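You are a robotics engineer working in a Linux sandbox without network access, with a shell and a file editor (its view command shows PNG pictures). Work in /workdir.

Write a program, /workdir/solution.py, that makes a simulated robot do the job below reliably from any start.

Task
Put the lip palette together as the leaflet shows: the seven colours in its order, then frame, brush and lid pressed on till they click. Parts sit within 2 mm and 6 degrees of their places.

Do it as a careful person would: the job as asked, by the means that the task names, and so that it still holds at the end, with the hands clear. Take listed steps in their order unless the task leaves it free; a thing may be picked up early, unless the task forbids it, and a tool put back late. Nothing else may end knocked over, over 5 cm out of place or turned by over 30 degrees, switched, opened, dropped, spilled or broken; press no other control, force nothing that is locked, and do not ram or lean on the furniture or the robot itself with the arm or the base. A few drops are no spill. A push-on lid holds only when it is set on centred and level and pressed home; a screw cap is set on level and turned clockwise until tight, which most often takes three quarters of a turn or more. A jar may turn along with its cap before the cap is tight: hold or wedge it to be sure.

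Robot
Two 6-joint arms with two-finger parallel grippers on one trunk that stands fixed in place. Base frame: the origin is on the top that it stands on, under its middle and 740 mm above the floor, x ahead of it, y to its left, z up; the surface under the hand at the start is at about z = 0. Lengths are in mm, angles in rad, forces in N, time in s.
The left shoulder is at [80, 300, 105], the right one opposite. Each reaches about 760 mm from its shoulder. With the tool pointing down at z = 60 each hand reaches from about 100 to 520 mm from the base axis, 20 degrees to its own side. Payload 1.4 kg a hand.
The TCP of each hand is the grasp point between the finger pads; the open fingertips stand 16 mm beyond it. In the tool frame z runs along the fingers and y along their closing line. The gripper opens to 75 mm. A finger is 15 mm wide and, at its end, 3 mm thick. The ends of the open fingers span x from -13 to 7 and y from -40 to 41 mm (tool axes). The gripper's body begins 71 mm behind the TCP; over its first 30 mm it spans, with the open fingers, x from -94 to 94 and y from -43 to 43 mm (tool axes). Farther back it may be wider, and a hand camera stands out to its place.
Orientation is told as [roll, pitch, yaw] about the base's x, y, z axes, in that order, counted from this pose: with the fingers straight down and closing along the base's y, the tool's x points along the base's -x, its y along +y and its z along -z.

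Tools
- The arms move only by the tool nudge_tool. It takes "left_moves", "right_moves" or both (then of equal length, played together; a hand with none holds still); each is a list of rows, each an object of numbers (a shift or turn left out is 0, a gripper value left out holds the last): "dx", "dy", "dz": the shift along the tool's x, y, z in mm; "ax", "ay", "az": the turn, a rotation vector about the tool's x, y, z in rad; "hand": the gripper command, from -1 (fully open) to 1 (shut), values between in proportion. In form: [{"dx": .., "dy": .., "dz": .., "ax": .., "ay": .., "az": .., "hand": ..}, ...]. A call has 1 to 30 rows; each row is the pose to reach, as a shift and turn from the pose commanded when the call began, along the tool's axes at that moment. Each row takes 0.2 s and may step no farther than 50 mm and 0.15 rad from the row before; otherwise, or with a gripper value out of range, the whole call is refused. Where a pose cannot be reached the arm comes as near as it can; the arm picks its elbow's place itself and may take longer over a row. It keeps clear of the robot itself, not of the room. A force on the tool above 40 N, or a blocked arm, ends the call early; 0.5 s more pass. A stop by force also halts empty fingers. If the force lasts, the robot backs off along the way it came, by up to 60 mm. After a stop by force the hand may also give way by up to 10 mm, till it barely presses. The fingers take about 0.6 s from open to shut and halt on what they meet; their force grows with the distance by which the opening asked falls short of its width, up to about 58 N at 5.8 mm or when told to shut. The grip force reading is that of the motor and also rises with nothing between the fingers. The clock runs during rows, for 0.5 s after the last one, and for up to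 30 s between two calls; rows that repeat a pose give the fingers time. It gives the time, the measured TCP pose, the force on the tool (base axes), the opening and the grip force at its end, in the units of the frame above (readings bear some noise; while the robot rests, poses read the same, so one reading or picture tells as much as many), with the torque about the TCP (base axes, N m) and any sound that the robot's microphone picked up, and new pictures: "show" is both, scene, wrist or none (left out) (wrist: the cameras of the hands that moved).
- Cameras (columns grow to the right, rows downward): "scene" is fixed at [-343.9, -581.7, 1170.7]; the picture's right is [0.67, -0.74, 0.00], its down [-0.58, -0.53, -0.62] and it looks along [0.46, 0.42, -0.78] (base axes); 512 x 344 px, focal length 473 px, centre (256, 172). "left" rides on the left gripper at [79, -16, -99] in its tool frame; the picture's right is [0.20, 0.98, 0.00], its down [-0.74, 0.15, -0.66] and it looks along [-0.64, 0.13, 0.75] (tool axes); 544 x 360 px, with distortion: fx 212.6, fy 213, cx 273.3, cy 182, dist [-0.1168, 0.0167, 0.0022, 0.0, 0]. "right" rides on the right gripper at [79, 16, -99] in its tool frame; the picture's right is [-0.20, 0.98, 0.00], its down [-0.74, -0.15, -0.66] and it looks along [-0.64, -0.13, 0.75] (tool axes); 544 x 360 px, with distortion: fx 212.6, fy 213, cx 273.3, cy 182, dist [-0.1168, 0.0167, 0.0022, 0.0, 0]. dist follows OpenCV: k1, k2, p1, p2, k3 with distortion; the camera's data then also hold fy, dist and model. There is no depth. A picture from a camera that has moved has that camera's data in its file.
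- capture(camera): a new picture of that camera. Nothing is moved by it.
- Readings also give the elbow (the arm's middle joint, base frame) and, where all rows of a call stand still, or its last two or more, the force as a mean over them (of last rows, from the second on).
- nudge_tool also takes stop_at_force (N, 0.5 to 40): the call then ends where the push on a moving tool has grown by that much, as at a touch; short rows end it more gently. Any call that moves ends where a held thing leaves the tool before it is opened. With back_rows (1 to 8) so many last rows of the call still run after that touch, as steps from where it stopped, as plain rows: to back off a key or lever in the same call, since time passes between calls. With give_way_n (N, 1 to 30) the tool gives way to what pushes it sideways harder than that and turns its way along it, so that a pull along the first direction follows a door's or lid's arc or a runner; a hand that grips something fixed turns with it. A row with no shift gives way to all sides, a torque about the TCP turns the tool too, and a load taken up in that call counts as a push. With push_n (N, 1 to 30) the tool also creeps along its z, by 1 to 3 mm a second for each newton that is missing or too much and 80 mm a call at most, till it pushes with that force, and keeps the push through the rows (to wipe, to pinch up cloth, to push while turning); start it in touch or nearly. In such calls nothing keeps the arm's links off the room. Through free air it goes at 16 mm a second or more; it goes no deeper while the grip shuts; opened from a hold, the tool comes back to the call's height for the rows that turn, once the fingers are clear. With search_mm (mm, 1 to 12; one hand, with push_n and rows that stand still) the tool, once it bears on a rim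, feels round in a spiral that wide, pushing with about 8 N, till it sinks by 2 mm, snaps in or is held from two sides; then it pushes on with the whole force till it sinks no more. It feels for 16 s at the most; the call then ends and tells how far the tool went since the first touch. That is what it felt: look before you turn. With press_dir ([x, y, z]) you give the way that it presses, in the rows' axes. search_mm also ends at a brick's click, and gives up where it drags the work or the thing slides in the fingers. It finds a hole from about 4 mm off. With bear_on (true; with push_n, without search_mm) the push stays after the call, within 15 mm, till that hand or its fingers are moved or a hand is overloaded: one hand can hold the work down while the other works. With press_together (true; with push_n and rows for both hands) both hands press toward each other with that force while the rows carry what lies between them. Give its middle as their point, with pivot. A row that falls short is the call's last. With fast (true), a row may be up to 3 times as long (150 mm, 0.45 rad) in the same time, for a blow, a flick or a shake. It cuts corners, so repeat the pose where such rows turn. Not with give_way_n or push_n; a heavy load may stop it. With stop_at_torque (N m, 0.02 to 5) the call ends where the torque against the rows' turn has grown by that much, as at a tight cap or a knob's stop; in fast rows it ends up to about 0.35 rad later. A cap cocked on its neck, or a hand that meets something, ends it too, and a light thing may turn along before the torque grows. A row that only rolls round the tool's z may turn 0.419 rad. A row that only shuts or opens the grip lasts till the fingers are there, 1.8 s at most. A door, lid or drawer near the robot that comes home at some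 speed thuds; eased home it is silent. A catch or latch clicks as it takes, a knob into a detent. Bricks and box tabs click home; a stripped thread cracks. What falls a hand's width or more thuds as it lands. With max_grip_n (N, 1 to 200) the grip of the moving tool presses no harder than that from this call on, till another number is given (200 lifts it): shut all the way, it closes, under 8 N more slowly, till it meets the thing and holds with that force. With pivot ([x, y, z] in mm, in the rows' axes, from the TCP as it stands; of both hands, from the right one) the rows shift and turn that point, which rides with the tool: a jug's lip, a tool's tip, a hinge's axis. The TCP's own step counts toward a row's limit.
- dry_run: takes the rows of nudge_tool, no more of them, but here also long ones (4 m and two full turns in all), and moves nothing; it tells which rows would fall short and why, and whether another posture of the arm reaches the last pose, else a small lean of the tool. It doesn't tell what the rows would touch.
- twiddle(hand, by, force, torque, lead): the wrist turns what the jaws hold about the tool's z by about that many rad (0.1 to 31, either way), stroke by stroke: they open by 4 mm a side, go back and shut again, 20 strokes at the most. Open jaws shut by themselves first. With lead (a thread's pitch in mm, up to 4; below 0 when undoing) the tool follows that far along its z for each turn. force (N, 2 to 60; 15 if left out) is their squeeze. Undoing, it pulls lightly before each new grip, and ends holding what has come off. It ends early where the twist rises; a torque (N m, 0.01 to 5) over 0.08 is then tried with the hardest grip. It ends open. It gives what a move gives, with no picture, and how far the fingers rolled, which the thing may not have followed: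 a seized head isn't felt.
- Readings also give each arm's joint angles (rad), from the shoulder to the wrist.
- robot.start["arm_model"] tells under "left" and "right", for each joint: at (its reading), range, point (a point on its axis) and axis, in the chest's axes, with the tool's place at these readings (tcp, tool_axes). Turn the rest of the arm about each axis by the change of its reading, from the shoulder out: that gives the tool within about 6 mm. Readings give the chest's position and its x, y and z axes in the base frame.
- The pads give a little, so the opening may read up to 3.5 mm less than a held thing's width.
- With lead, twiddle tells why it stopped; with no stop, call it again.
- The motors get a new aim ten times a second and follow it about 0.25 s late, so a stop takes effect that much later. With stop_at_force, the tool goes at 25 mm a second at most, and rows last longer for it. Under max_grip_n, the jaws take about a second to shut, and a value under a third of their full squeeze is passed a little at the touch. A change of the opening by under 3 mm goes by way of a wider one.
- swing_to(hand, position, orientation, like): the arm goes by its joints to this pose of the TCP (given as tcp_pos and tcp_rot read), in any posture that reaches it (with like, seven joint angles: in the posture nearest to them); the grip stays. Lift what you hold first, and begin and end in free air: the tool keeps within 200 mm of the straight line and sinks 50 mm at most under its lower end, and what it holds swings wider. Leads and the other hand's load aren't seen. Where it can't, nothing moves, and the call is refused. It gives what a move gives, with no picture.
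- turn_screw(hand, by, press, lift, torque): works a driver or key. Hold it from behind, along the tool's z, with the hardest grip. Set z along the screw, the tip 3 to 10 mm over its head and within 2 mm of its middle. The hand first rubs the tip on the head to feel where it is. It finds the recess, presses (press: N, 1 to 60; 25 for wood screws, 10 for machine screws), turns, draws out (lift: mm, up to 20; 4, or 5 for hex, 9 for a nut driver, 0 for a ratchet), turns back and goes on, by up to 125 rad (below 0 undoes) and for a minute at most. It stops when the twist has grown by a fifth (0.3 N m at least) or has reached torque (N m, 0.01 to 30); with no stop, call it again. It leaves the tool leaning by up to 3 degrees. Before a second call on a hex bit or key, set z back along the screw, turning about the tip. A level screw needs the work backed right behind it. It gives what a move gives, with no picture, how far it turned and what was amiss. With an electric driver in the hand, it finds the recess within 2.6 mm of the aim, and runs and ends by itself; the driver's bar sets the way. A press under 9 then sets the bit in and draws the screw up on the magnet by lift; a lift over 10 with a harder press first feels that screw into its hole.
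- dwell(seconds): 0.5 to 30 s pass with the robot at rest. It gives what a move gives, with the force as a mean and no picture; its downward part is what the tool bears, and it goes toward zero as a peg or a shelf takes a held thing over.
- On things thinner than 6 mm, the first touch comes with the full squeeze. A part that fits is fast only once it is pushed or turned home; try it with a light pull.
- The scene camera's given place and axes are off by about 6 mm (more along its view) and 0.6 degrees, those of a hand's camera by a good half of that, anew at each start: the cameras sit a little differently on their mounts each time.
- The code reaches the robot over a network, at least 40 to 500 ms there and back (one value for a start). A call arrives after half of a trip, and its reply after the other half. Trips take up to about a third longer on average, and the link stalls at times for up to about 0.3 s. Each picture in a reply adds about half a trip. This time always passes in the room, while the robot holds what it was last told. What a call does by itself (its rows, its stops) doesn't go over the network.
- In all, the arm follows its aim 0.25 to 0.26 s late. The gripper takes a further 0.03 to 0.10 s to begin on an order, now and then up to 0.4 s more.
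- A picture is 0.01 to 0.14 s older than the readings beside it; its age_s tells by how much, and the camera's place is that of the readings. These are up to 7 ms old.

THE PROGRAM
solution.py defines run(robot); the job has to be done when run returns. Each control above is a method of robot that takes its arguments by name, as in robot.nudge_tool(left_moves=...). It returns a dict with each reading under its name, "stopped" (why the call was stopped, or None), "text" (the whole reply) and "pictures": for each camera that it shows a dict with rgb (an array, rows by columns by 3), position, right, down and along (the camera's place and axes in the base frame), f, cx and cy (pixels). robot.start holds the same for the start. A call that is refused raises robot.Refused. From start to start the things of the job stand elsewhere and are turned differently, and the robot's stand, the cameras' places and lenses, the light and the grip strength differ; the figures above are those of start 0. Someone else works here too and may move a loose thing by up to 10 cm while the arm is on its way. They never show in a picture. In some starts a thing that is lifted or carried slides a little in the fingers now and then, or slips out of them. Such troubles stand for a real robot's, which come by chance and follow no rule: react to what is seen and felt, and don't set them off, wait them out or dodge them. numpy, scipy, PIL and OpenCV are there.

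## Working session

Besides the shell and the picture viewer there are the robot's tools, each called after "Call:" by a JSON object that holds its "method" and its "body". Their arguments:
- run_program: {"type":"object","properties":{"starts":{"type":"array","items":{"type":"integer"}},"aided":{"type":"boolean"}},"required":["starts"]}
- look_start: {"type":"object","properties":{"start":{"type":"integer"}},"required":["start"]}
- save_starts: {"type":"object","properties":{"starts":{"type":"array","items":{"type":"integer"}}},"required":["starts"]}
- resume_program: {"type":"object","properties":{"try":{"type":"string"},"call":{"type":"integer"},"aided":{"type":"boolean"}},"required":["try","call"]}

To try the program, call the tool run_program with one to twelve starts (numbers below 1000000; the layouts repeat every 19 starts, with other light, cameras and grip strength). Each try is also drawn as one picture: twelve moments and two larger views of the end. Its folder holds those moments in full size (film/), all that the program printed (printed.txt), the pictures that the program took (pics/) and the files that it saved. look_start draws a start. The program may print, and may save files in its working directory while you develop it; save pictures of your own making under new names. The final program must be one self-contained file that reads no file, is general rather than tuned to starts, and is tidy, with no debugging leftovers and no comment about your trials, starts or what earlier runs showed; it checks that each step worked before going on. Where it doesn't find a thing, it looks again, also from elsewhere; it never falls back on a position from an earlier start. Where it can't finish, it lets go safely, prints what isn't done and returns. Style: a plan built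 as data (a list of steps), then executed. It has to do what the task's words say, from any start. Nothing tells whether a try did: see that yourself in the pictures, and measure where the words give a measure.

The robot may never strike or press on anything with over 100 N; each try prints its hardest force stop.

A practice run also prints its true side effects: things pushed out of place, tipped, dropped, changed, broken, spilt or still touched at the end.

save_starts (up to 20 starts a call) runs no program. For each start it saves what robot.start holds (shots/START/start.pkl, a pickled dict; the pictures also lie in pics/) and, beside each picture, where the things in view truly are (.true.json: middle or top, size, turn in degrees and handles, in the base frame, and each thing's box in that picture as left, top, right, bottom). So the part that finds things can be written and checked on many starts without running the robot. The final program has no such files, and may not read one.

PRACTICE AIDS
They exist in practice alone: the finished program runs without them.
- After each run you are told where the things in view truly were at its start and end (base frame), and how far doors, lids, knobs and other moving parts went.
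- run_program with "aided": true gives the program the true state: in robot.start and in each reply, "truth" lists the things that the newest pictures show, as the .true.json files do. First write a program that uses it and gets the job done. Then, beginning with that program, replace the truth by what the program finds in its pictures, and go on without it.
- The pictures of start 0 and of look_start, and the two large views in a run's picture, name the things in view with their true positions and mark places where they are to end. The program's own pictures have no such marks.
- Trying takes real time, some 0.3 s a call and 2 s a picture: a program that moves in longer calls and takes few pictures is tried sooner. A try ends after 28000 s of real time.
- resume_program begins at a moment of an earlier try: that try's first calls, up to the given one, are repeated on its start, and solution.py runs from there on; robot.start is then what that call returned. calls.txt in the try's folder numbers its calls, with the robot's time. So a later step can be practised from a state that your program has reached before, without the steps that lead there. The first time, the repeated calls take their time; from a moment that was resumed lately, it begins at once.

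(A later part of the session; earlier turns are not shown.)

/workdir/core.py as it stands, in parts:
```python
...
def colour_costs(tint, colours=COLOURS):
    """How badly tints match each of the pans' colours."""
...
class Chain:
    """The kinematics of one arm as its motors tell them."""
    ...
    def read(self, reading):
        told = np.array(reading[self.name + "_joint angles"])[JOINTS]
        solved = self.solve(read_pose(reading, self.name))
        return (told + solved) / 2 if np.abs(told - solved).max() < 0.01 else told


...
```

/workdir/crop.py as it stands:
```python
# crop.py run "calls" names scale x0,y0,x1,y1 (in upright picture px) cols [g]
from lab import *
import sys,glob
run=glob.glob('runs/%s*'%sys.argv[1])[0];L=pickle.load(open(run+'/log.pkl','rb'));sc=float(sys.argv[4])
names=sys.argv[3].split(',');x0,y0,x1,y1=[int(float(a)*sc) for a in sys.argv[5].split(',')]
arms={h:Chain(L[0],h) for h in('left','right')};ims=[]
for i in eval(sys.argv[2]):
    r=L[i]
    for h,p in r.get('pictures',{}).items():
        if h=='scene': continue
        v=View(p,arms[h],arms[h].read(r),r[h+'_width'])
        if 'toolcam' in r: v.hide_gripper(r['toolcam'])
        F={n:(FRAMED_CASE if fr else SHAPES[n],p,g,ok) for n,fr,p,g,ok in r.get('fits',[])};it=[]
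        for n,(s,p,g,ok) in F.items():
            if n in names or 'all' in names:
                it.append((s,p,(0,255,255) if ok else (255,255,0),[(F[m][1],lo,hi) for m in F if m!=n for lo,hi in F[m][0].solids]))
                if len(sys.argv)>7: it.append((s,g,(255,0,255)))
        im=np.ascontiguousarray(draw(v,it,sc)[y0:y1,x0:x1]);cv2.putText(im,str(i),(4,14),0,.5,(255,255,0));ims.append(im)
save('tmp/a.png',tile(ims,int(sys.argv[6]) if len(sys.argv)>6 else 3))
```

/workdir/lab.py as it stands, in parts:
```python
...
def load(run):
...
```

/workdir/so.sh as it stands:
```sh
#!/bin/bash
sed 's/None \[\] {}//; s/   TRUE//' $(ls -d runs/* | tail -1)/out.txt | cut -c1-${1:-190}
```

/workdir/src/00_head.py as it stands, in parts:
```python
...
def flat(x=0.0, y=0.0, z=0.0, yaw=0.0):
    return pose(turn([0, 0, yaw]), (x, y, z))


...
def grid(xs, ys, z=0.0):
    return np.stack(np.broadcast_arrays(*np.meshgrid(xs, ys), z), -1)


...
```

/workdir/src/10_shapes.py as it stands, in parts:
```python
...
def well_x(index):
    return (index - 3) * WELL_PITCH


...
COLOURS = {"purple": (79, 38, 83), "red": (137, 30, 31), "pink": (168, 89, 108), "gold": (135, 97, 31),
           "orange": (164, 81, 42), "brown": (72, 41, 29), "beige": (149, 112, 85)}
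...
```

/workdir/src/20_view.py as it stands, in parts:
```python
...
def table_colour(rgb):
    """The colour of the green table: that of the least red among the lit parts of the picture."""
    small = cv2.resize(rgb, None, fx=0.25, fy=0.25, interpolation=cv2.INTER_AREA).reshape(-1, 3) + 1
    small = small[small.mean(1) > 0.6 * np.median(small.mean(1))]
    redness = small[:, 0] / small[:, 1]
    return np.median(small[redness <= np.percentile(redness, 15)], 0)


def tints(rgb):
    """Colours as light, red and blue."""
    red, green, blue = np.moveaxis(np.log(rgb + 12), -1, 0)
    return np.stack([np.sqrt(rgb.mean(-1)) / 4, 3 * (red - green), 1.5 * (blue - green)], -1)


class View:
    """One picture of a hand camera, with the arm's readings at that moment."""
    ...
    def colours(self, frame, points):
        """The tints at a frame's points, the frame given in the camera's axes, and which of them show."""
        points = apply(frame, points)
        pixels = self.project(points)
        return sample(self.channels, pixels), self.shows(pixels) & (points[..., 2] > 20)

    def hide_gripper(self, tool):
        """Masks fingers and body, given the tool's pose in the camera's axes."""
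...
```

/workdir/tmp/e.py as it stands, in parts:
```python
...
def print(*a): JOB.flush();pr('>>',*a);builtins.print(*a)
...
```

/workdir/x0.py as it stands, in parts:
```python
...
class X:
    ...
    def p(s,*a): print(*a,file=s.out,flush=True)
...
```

```bash
cd /workdir && ./so.sh 230 | grep -v " nu \[" | sed -n '/step 8/,$p' | head -60; python3 crop.py 019 "[87,91,92,94,107,108]" purple,red,pink 5 210,100,330,210 3
```

```text
== step 8 ('lay', 6) after call 132 t492 
   PICK brown left lean 0.12 w 30.0
136 l nuP [341.  186.4  71.1] Fz-0 w75  bro:0.76/39 | T [343 185   5] -1 t0 d [-0.9  0.9 -0. ] 0.7
137 l nuP [340.4 186.1  43.1] Fz-1 w45  bro:0.75/40 | T [343 185   5] -1 t0 d [-0.9  0.9 -0. ] 0.7
140 l nuP [338.5 185.8  50.9] Fz-0 w29  bro:0.81/23 | T [342 186  30] -1 t0 d [-0.9 -0.1 -0.2] 0.5
141 l nuP [ 233.5 -128.2   47.2] Fz-2 w29  bro:0.77/24/m16 cas:0.61/67 | T [ 235 -131   24] -76 t2 inC [81.2  7.6] dC [-2.6 -0.4  3. ] -0.3
142 l nuP [ 233.7 -129.4   34.4] Fz0 w29  bro:0.77/24 !sec:0.49/15 cas:0.64/57 | T [ 233 -134   10] -76 t2 inC [83.7  4.9] dC [-2.3 -1.1  2.6] -0.1
144 l nuP [ 233.5 -128.    34.8] Fz-1 w29  bro:0.82/16 cas:0.62/60 | T [ 234 -131   10] -76 t2 inC [81.   6.6] dC [-2.9 -0.5  3.3] 0.0
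146 l nuP [ 235.3 -130.1   35.1] Fz-1 w29  bro:0.81/24 cas:0.64/59 | T [ 234 -135   11] -77 t2 inC [84.9  5.6] dC [-2.9 -0.3  2.7] 0.9
148 l nuP [ 234.  -127.5   35.2] Fz-0 w29  bro:0.78/17 cas:0.64/60 | T [ 234 -132   11] -76 t2 inC [82.   6.4] dC [-3.3 -0.3  2.5] 0.1
150 l nuP [ 237.8 -128.1   36.6] Fz1 w29  bro:0.72/25 cas:0.62/62 | T [ 237 -132   12] -77 t2 inC [82.7  9.3] dC [-3.2 -0.9  2.8] 0.8
152 l nuP [ 232.2 -130.1   33.2] Fz2 w29  bro:0.78/16 cas:0.65/59 | T [ 233 -134    9] -76 t2 inC [83.7  4.9] dC [-3.3 -0.9  2.2] 0.1
   SETDOWN [ 290. -100.    0.]
154 l nuP [ 286.8 -100.9   46.1] Fz1 w29  cas:0.83/65 bro:0.67/24 | T [ 289 -101   22] -1 t2 inC [65.2 67.2] dC [-0.5 -2.5  2.2] 0.7
157 l nuP [ 287.2 -102.5   50.7] Fz1 w41  cas:0.83/65 bro:0.72/40 | T [ 292 -101    0] 0 t0 inC [65.9 70.1] dC [-0.7 -1.5  0.7] -0.3
>> lay: the brown pan does not go into its well
   PICK brown right lean 0.00 w 30.0
164 r nuP [ 293.6 -100.3   64.9] Fz-1 w75  cas:0.82/73 bro:0.87/47 | T [ 292 -101    0] 0 t0 inC [65.9 70.1] dC [-0.8 -1.1  0.6] -0.4
165 r nuP [292.8 -98.5  35.9] Fz0 w44  cas:0.82/76 !fir:0.49/17 bro:0.86/40 | T [ 292 -101    0] 0 t0 inC [65.9 70.1] dC [-0.9 -1.   0.6] -0.4
168 r nuP [ 294.4 -100.2   45.7] Fz-1 w29  bro:0.84/24 cas:0.80/70 !fir:0.45/18 | T [ 294 -101   24] -1 t0 inC [66.4 72.1] dC [-0.9 -1.5  1. ] 0.3
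170 r nuP [ 233.5 -129.7   49.1] Fz-0 w29  bro:0.73/25 cas:0.79/69 | T [ 233 -130   28] 104 t1 inC [79.8  5.9] dC [ 0.2 -0.6  0.2] 0.5
171 r nuP [ 234.1 -130.2   34.3] Fz-1 w29  bro:0.78/24 cas:0.80/52 | T [ 233 -131   13] 104 t1 inC [80.8  5.6] dC [ 0.6 -0.3  0.2] -0.0
174 r nuP [ 234.  -130.7   52.2] Fz-1 w41  cas:0.75/94 bro:0.76/21/c9 | T [ 233 -131    5] 104 t0 inC [80.8  5.6] dC [1.2 2.3 0.5] -0.2
   SITS brown False [-1.  -1.9  0.5] [ 1.7 -0.5 -0.1]
175 r nuP [ 218.7 -147.8  119.7] Fz-0 w41  cas:0.74/134 bro:0.80/26 | T [ 233 -131    5] 104 t0 inC [80.8  5.6] dC [-0.2  1.4 -0.1] -0.3
176 r nuP [ 243.5 -155.   120.2] Fz0 w41  cas:0.77/114 bro:0.83/36 | T [ 233 -131    5] 104 t0 inC [80.8  5.6] dC [-0.2  1.   1. ] 0.1
178 r nuP [ 212.6 -122.5  119.7] Fz0 w41  cas:0.79/112 bro:0.78/36 | T [ 233 -131    5] 104 t0 inC [80.8  5.6] dC [-0.9  1.6 -0.1] 0.1
   SITS brown True [ 1.2 -1.2 -0.1] [ 0.9 -1.   0.1]
   SITS brown True [ 0.  0. -0.] [ 0. -0. -0.]
== step 9 ('check_pans',) after call 178 t712 
179 r nuP [201.3 -74.3 120.1] Fz2 w41  cas:0.78/134 fra:0.73/73 lid:0.79/31 lea:0.73/27 sec:0.71/25 pur:0.80/36 red:0.85/27 pin:0.83/37 gol:0.87/14 ora:0.78/23 bro:0.84/27 
180 r nuP [226.2 -72.7 119.9] Fz1 w41  cas:0.76/151 lea:0.76/42 pur:0.63/27 red:0.68/32/c8 pin:0.85/29 gol:0.75/28 ora:0.85/20 bro:0.77/28 
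182 r nuP [190.  -49.4 119.8] Fz0 w41  cas:0.73/139 lea:0.74/29 pur:0.81/20 red:0.85/34 pin:0.72/45/m12 gol:0.86/34 ora:0.78/37 bro:0.64/21 bei:0.81/29 
   SITS purple True [0.4 1.  0.4] [-0.   0.5  0.4]
   SITS red False [-0.5  1.9 -2.8] [ 0.1  0.2 -0.2]
   SITS pink False [ 1.5 -1.8  5.7] [ 1.6 -2.9 -0.3]
   SITS gold True [-1.1  1.5 -1.2] [-0.  -0.6 -0.6]
   SITS orange False [ 2.  -1.   3.2] [ 0.4 -0.1 -0.4]
   SITS brown True [-0.3  0.7 -0.7] [-0.5 -1.  -0.1]
   SITS beige False [-4.1 -0.3  0.9] [-0.  -0.4 -0.3]
   PICK beige left lean 0.00 w 30.0
186 l nuP [193.7  30.7  70.9] Fz-1 w75  cas:0.56/149 !ora:0.61/40/c57 bei:0.74/47 | T [195  26   5] -76 t0 inC [-80.8   6.7] dC [-3.3 -1.8  4.5] 0.2
187 l nuP [192.9  28.5  45.5] Fz0 w45  cas:0.57/85 !ora:0.66/32/c63 bei:0.69/39 | T [195  26   5] -76 t0 inC [-80.8   6.7] dC [-3.1 -1.9  5. ] -0.2
190 l nuP [193.4  28.6  57.5] Fz0 w26  bei:0.79/23 cas:0.68/61 | T [194  26  31] -76 t1 inC [-81.    5.8] dC [-3.5 -1.   4.8] -0.3
191 l nuP [196.2  25.1  51.4] Fz0 w26  bei:0.77/23 !ora:0.63/28/c43 cas:0.70/72 | T [195  22  25] -76 t1 inC [-76.9   5.8] dC [-3.5 -0.6  4.8] -0.0
192 l nuP [196.1  26.4  34.6] Fz0 w26  bei:0.79/24 !pin:0.77/19/c87 !ora:0.65/20/c59 cas:0.66/47 | T [195  23   9] -76 t1 inC [-77.9   6. ] dC [-3.9 -0.5  4.4] -0.1
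194 l nuP [196.1  25.   35.1] Fz0 w26  bei:0.77/23 !ora:0.66/19/c61 cas:0.69/48 | T [196  22  10] -76 t1 inC [-76.6   6.7] dC [-4.  -1.4  4.2] 0.0
196 l nuP [196.7  22.9  34.8] Fz1 w26  bei:0.70/24 !ora:0.74/19/c55 cas:0.70/51 | T [196  21   9] -76 t1 inC [-75.7   6.5] dC [-3.4 -1.2  4.5] -0.0
198 l nuP [196.7  26.6  35. ] Fz-0 w26  bei:0.77/24 !ora:0.72/19/c50 cas:0.68/49 | T [196  24  10] -76 t1 inC [-78.6   7.2] dC [-3.9 -1.1  3.9] -0.0
200 l nuP [198.8  26.1  35.2] Fz1 w26  bei:0.84/24 !ora:0.78/18/c51 cas:0.65/54 | T [198  24   9] -76 t1 inC [-78.1   9.2] dC [-3.5 -1.   5. ] 0.2
202 l nuP [194.4  25.   34.4] Fz-0 w26  bei:0.79/23 !ora:0.63/20/c57 cas:0.66/45 | T [193  23   9] -77 t1 inC [-78.3   4.1] dC [-3.6 -0.6  4.2] 0.8
   SETDOWN [190. 100.   0.]
204 l nuP [189.3 101.7  45.2] Fz-0 w26  cas:0.50/114 bei:0.72/23 | T [190 102  19] -1 t1 d [-1.1 -0.4  4.3] 0.8
207 l nuP [190.5 101.5  52.3] Fz-0 w38  cas:0.49/113 !pin:0.76/34/c102 bei:0.75/39 | T [192 101   0] -1 t0 d [0.2 0.2 0.3] 0.8
>> check_pans: the beige pan does not go into its well
214 r nuP [207.  -99.4 120.6] Fz-0 w55  cas:0.73/136 fra:0.73/106 lid:0.77/40 lea:0.66/21 sec:0.71/31 red:0.75/25 pin:0.71/54 ora:0.70/23/c10 pur:0.79/27 bro:0.80/36 
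215 r nuP [ 233.8 -101.4  119.5] Fz-1 w55  cas:0.75/166 lea:0.76/47 red:0.72/34 pin:0.62/32 ora:0.68/26 pur:0.79/36 bro:0.65/29 
217 r nuP [197.5 -75.3 119.8] Fz0 w55  cas:0.74/142 lea:0.76/33 red:0.66/24 pin:0.70/39/m10 ora:0.67/45 bei:0.75/48 pur:0.86/34 gol:0.85/27 bro:0.79/25 
   SITS purple True [-0.  -0.4 -0.2] [ 0.7  0.2 -0.6]
   SITS gold True [-0.2  0.6  0.4] [-0.1 -0.3 -1.1]
```

View /workdir/tmp/a.png

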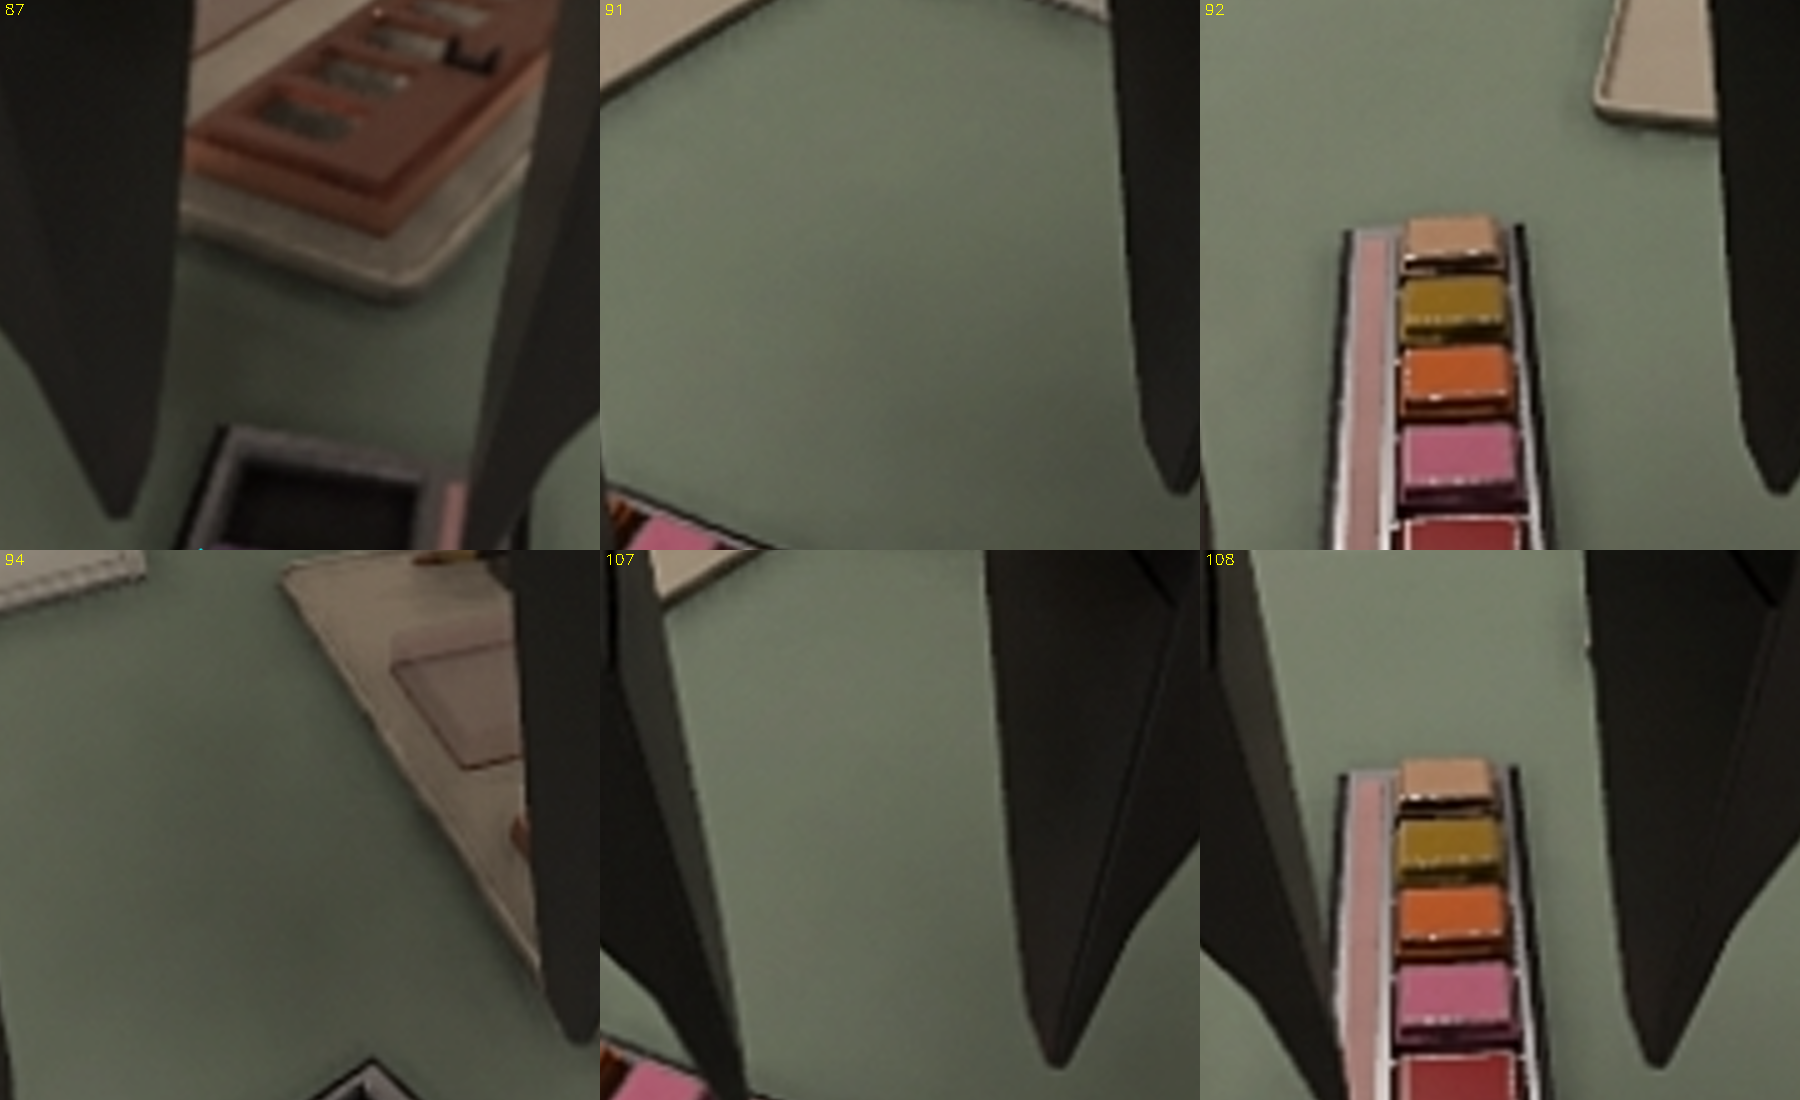

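```bash
cd /workdir && python3 crop.py 019 "[87,91,92,94,141,142]" purple,brown 5 210,170,330,280 3
```

```text
(no output)
```

View /workdir/tmp/a.png

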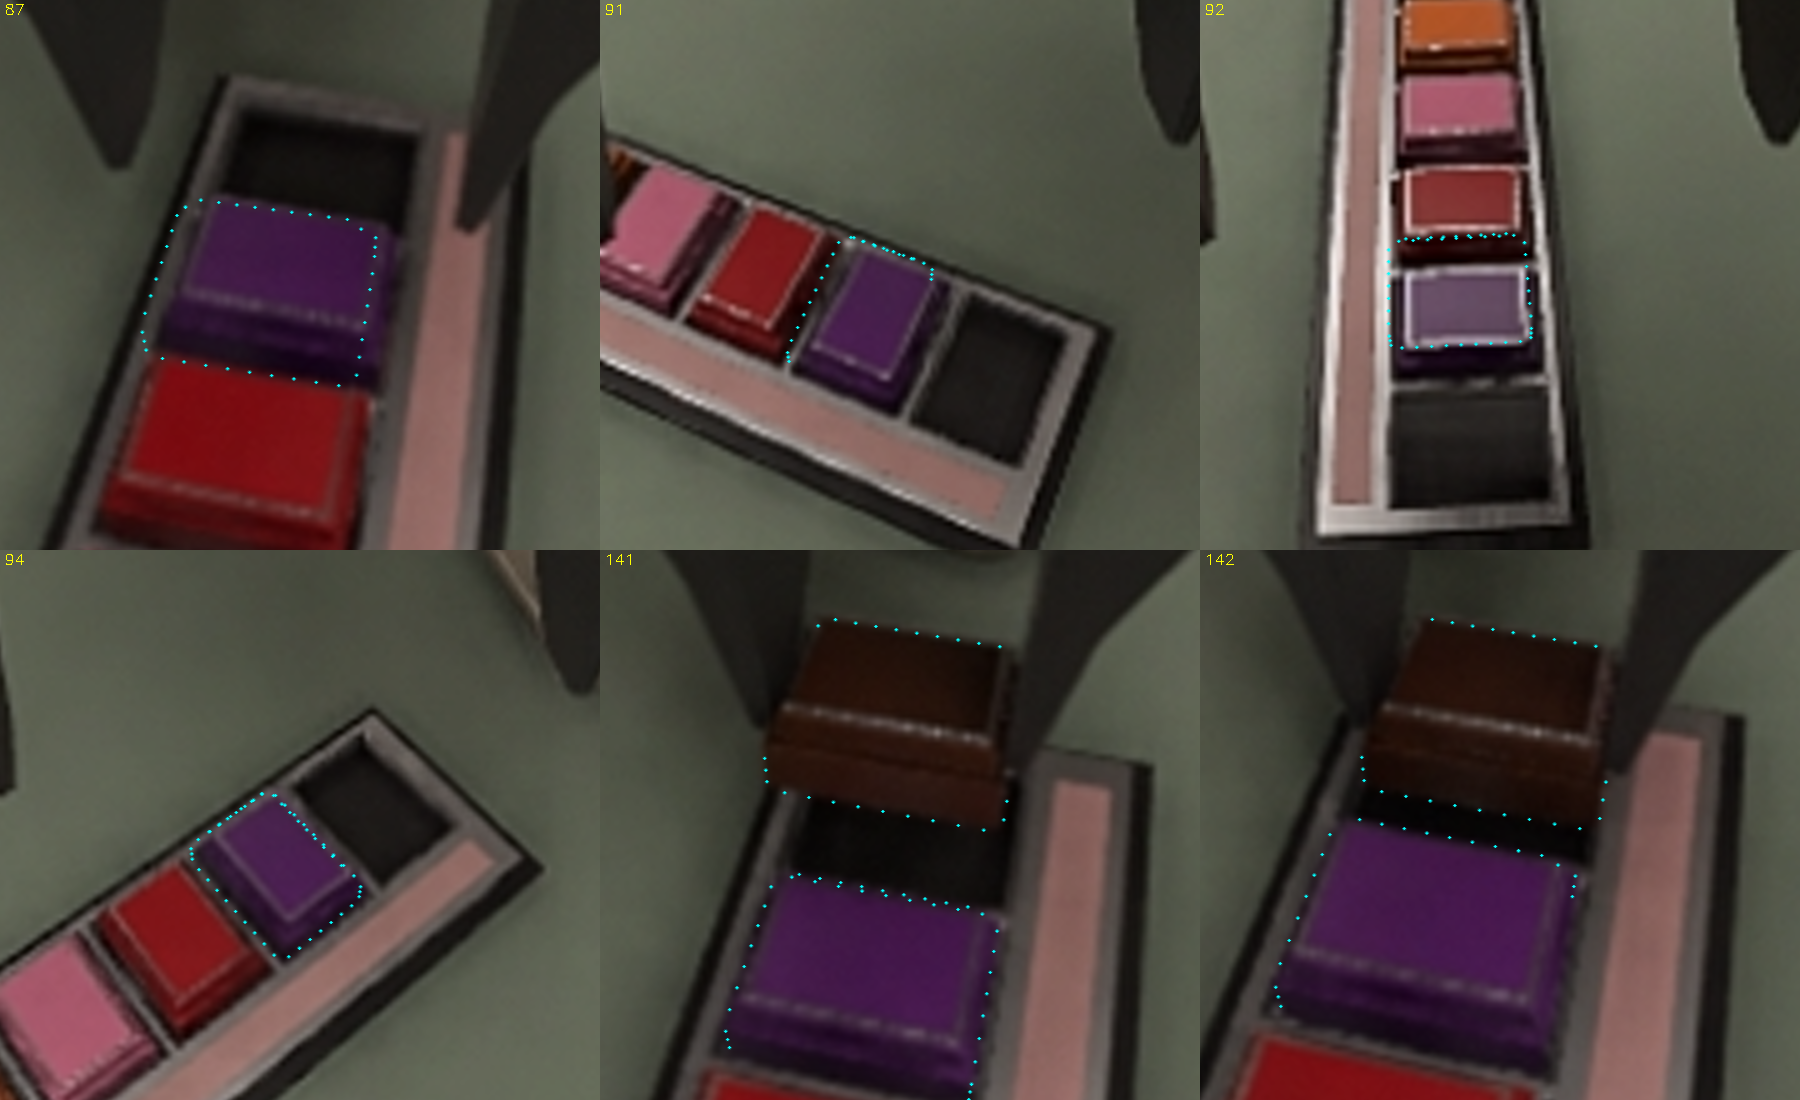

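```bash
cd /workdir && cat > w1.py <<'E'
from lab import *
import sys,glob
run=glob.glob('runs/%s*'%sys.argv[1])[0];L=pickle.load(open(run+'/log.pkl','rb'))
arms={h:Chain(L[0],h) for h in('left','right')}
order=['beige','gold','orange','pink','red','purple','brown']
np.set_printoptions(precision=2)
print({c:tints(np.array(COLOURS[c])) for c in order})
for i in eval(sys.argv[2]):
    r=L[i];(h,p),=r['pictures'].items();v=View(p,arms[h],arms[h].read(r),r[h+'_width']);v.hide_gripper(r['toolcam'])
    F={n:p for n,fr,p,g,ok in r.get('fits',[])};o=[]
    for w,c in enumerate(order):
        t,s=v.colours(F['case']@flat(well_x(w),6,5),grid(np.linspace(-6,6,5),np.linspace(-10,10,7),14))
        if s.sum()<20: continue
        m=np.median(t[s],0);k=colour_costs(m);b=min(k,key=k.get)
        o.append('%s %s %.0f%s d%.2f'%(c[:3],m,k[c],'' if b==c else '>%s%.0f'%(b[:3],k[b]),np.percentile(np.linalg.norm(t[s]-m,axis=1),85)))
    print(i,h[0],table_colour(np.asarray(p['rgb'],np.float32)).round(),' | '.join(o))
E
python3 w1.py 019 "[32,44,54,65,77,87,141,174,179,180,182,186,187]" | cut -c1-330
```

```text
{'beige': array([ 2.68,  0.78, -0.37]), 'gold': array([ 2.34,  0.9 , -1.4 ]), 'orange': array([ 2.45,  1.91, -0.82]), 'pink': array([2.76, 1.73, 0.26]), 'red': array([2.03, 3.8 , 0.04]), 'purple': array([2.04, 1.8 , 0.96]), 'brown': array([ 1.72,  1.38, -0.39])}
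32 l [114. 121.  99.] bei [ 2.53  0.88 -0.37] 1 d0.08 | gol [ 1.05  0.26 -0.06] 103>bro40 d0.85 | ora [ 1.19  0.22 -0.07] 106>bro35 d0.67 | pin [ 1.29  0.24 -0.07] 104>bro30 d0.62 | red [ 1.34  0.23 -0.06] 80>bro29 d0.59 | pur [ 1.47  0.23 -0.05] 56>bro25 d0.57 | bro [ 2.31  0.11 -0.12] 10 d0.44
44 l [100. 105.  86.] bei [ 2.7   0.86 -0.38] 0 d0.03 | gol [ 1.95  0.91 -1.64] 7 d0.18 | ora [ 1.02  0.28 -0.06] 114>bro39 d0.85 | pin [ 1.21  0.28 -0.06] 106>bro32 d0.75 | red [ 1.27  0.23 -0.06] 84>bro31 d0.65 | pur [ 1.44  0.24 -0.08] 62>bro24 d0.46 | bro [ 2.13  0.16 -0.09] 11 d0.99
54 l [112. 119.  97.] bei [ 2.71  0.85 -0.37] 0 d0.03 | gol [ 2.14  0.9  -1.6 ] 3 d0.13 | ora [ 2.21  2.13 -1.05] 7 d0.13 | pin [ 0.99  0.29 -0.05] 123>bro41 d0.88 | red [ 1.23  0.24 -0.08] 85>bro32 d0.70 | pur [ 1.31  0.25 -0.07] 67>bro29 d0.59 | bro [ 2.02  0.18 -0.09] 12 d0.96
65 l [122. 129. 105.] bei [ 2.75  0.79 -0.35] 0 d0.04 | gol [ 2.19  0.88 -1.51] 1 d0.13 | ora [ 2.36  2.09 -1.01] 5 d0.10 | pin [2.48 1.89 0.27] 2 d0.11 | red [ 1.    0.25 -0.06] 99>bro41 d0.79 | pur [ 1.36  0.24 -0.07] 65>bro27 d0.59 | bro [ 1.75  0.2  -0.09] 17 d0.81
77 l [119. 126. 103.] ora [ 2.37  2.07 -0.95] 2 d0.15 | pin [2.66 1.83 0.27] 0 d0.06 | red [1.66 4.8  0.23] 25 d0.51 | pur [ 1.1   0.25 -0.07] 79>bro37 d0.72 | bro [ 1.69  0.23 -0.09] 17 d0.79
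87 l [117. 123. 101.] pin [2.68 1.84 0.27] 0 d0.08 | red [1.8  4.88 0.23] 26 d1.13 | pur [1.82 2.12 1.15] 6 d0.67 | bro [ 1.05  0.27 -0.07] 38 d0.93
141 l [105. 111.  91.] pin [2.69 1.84 0.27] 0 d0.05 | red [1.84 4.68 0.16] 13 d0.36 | pur [1.84 2.33 1.26] 14 d0.33 | bro [ 1.28  1.51 -0.25] 8 d0.58
174 r [116. 120.  99.] gol [ 2.38  0.81 -1.24] 2 d0.38 | ora [ 2.53  1.89 -0.84] 0 d0.25 | pin [2.7  1.72 0.24] 0 d0.22 | red [1.73 3.62 0.03] 2 d0.52 | pur [1.5  1.91 1.  ] 7 d0.26 | bro [ 1.12  1.51 -0.46] 9 d0.17
179 r [121. 126. 104.] bei [ 2.85  0.73 -0.35] 1 d0.09 | ora [ 2.44  1.9  -0.85] 0 d0.19 | pin [2.65 1.71 0.24] 0 d0.11 | red [1.84 3.72 0.04] 1 d0.29 | pur [1.9  1.67 0.89] 1 d0.28 | bro [ 1.58  1.27 -0.35] 1 d0.13
180 r [130. 136. 111.] bei [ 2.81  0.72 -0.34] 1 d0.11 | gol [ 2.39  0.79 -1.17] 1 d0.24 | ora [ 2.49  1.62 -0.55] 1 d0.19 | pin [2.74 1.25 0.13] 4 d0.16 | red [1.7  4.2  0.13] 7 d0.72 | pur [1.84 1.9  1.03] 1 d0.48 | bro [ 1.95  0.76 -0.17] 2 d0.21
182 r [127. 133. 108.] bei [ 2.82  0.76 -0.36] 0 d0.06 | gol [ 2.31  0.84 -1.38] 0 d0.18 | ora [ 2.4   1.98 -0.88] 1 d0.21 | pin [2.65 1.74 0.25] 0 d0.14 | red [1.82 3.53 0.03] 2 d0.31 | pur [1.88 1.83 0.99] 1 d0.53 | bro [ 1.53  1.28 -0.34] 1 d0.30
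186 l [115. 122. 100.] bei [ 2.6   0.85 -0.37] 0 d0.04 | gol [ 1.96  0.86 -1.46] 3 d0.18 | ora [ 1.98  1.97 -0.82] 5 d0.22 | pin [2.26 1.74 0.21] 6 d0.17 | red [1.73 3.45 0.03] 3 d0.70 | pur [1.89 1.71 0.9 ] 1 d0.34 | bro [ 1.66  1.24 -0.36] 1 d0.40
187 l [103. 109.  89.] bei [ 2.44  0.9  -0.37] 2 d0.11 | gol [ 1.69  0.9  -1.47] 9 d0.40 | ora [ 1.86  1.98 -0.8 ] 7 d0.34 | pin [2.14 1.76 0.21] 8 d0.34 | red [1.75 3.46 0.  ] 3 d0.94 | pur [1.95 1.75 0.92] 0 d0.75 | bro [ 1.7   1.22 -0.32] 1 d0.38
```

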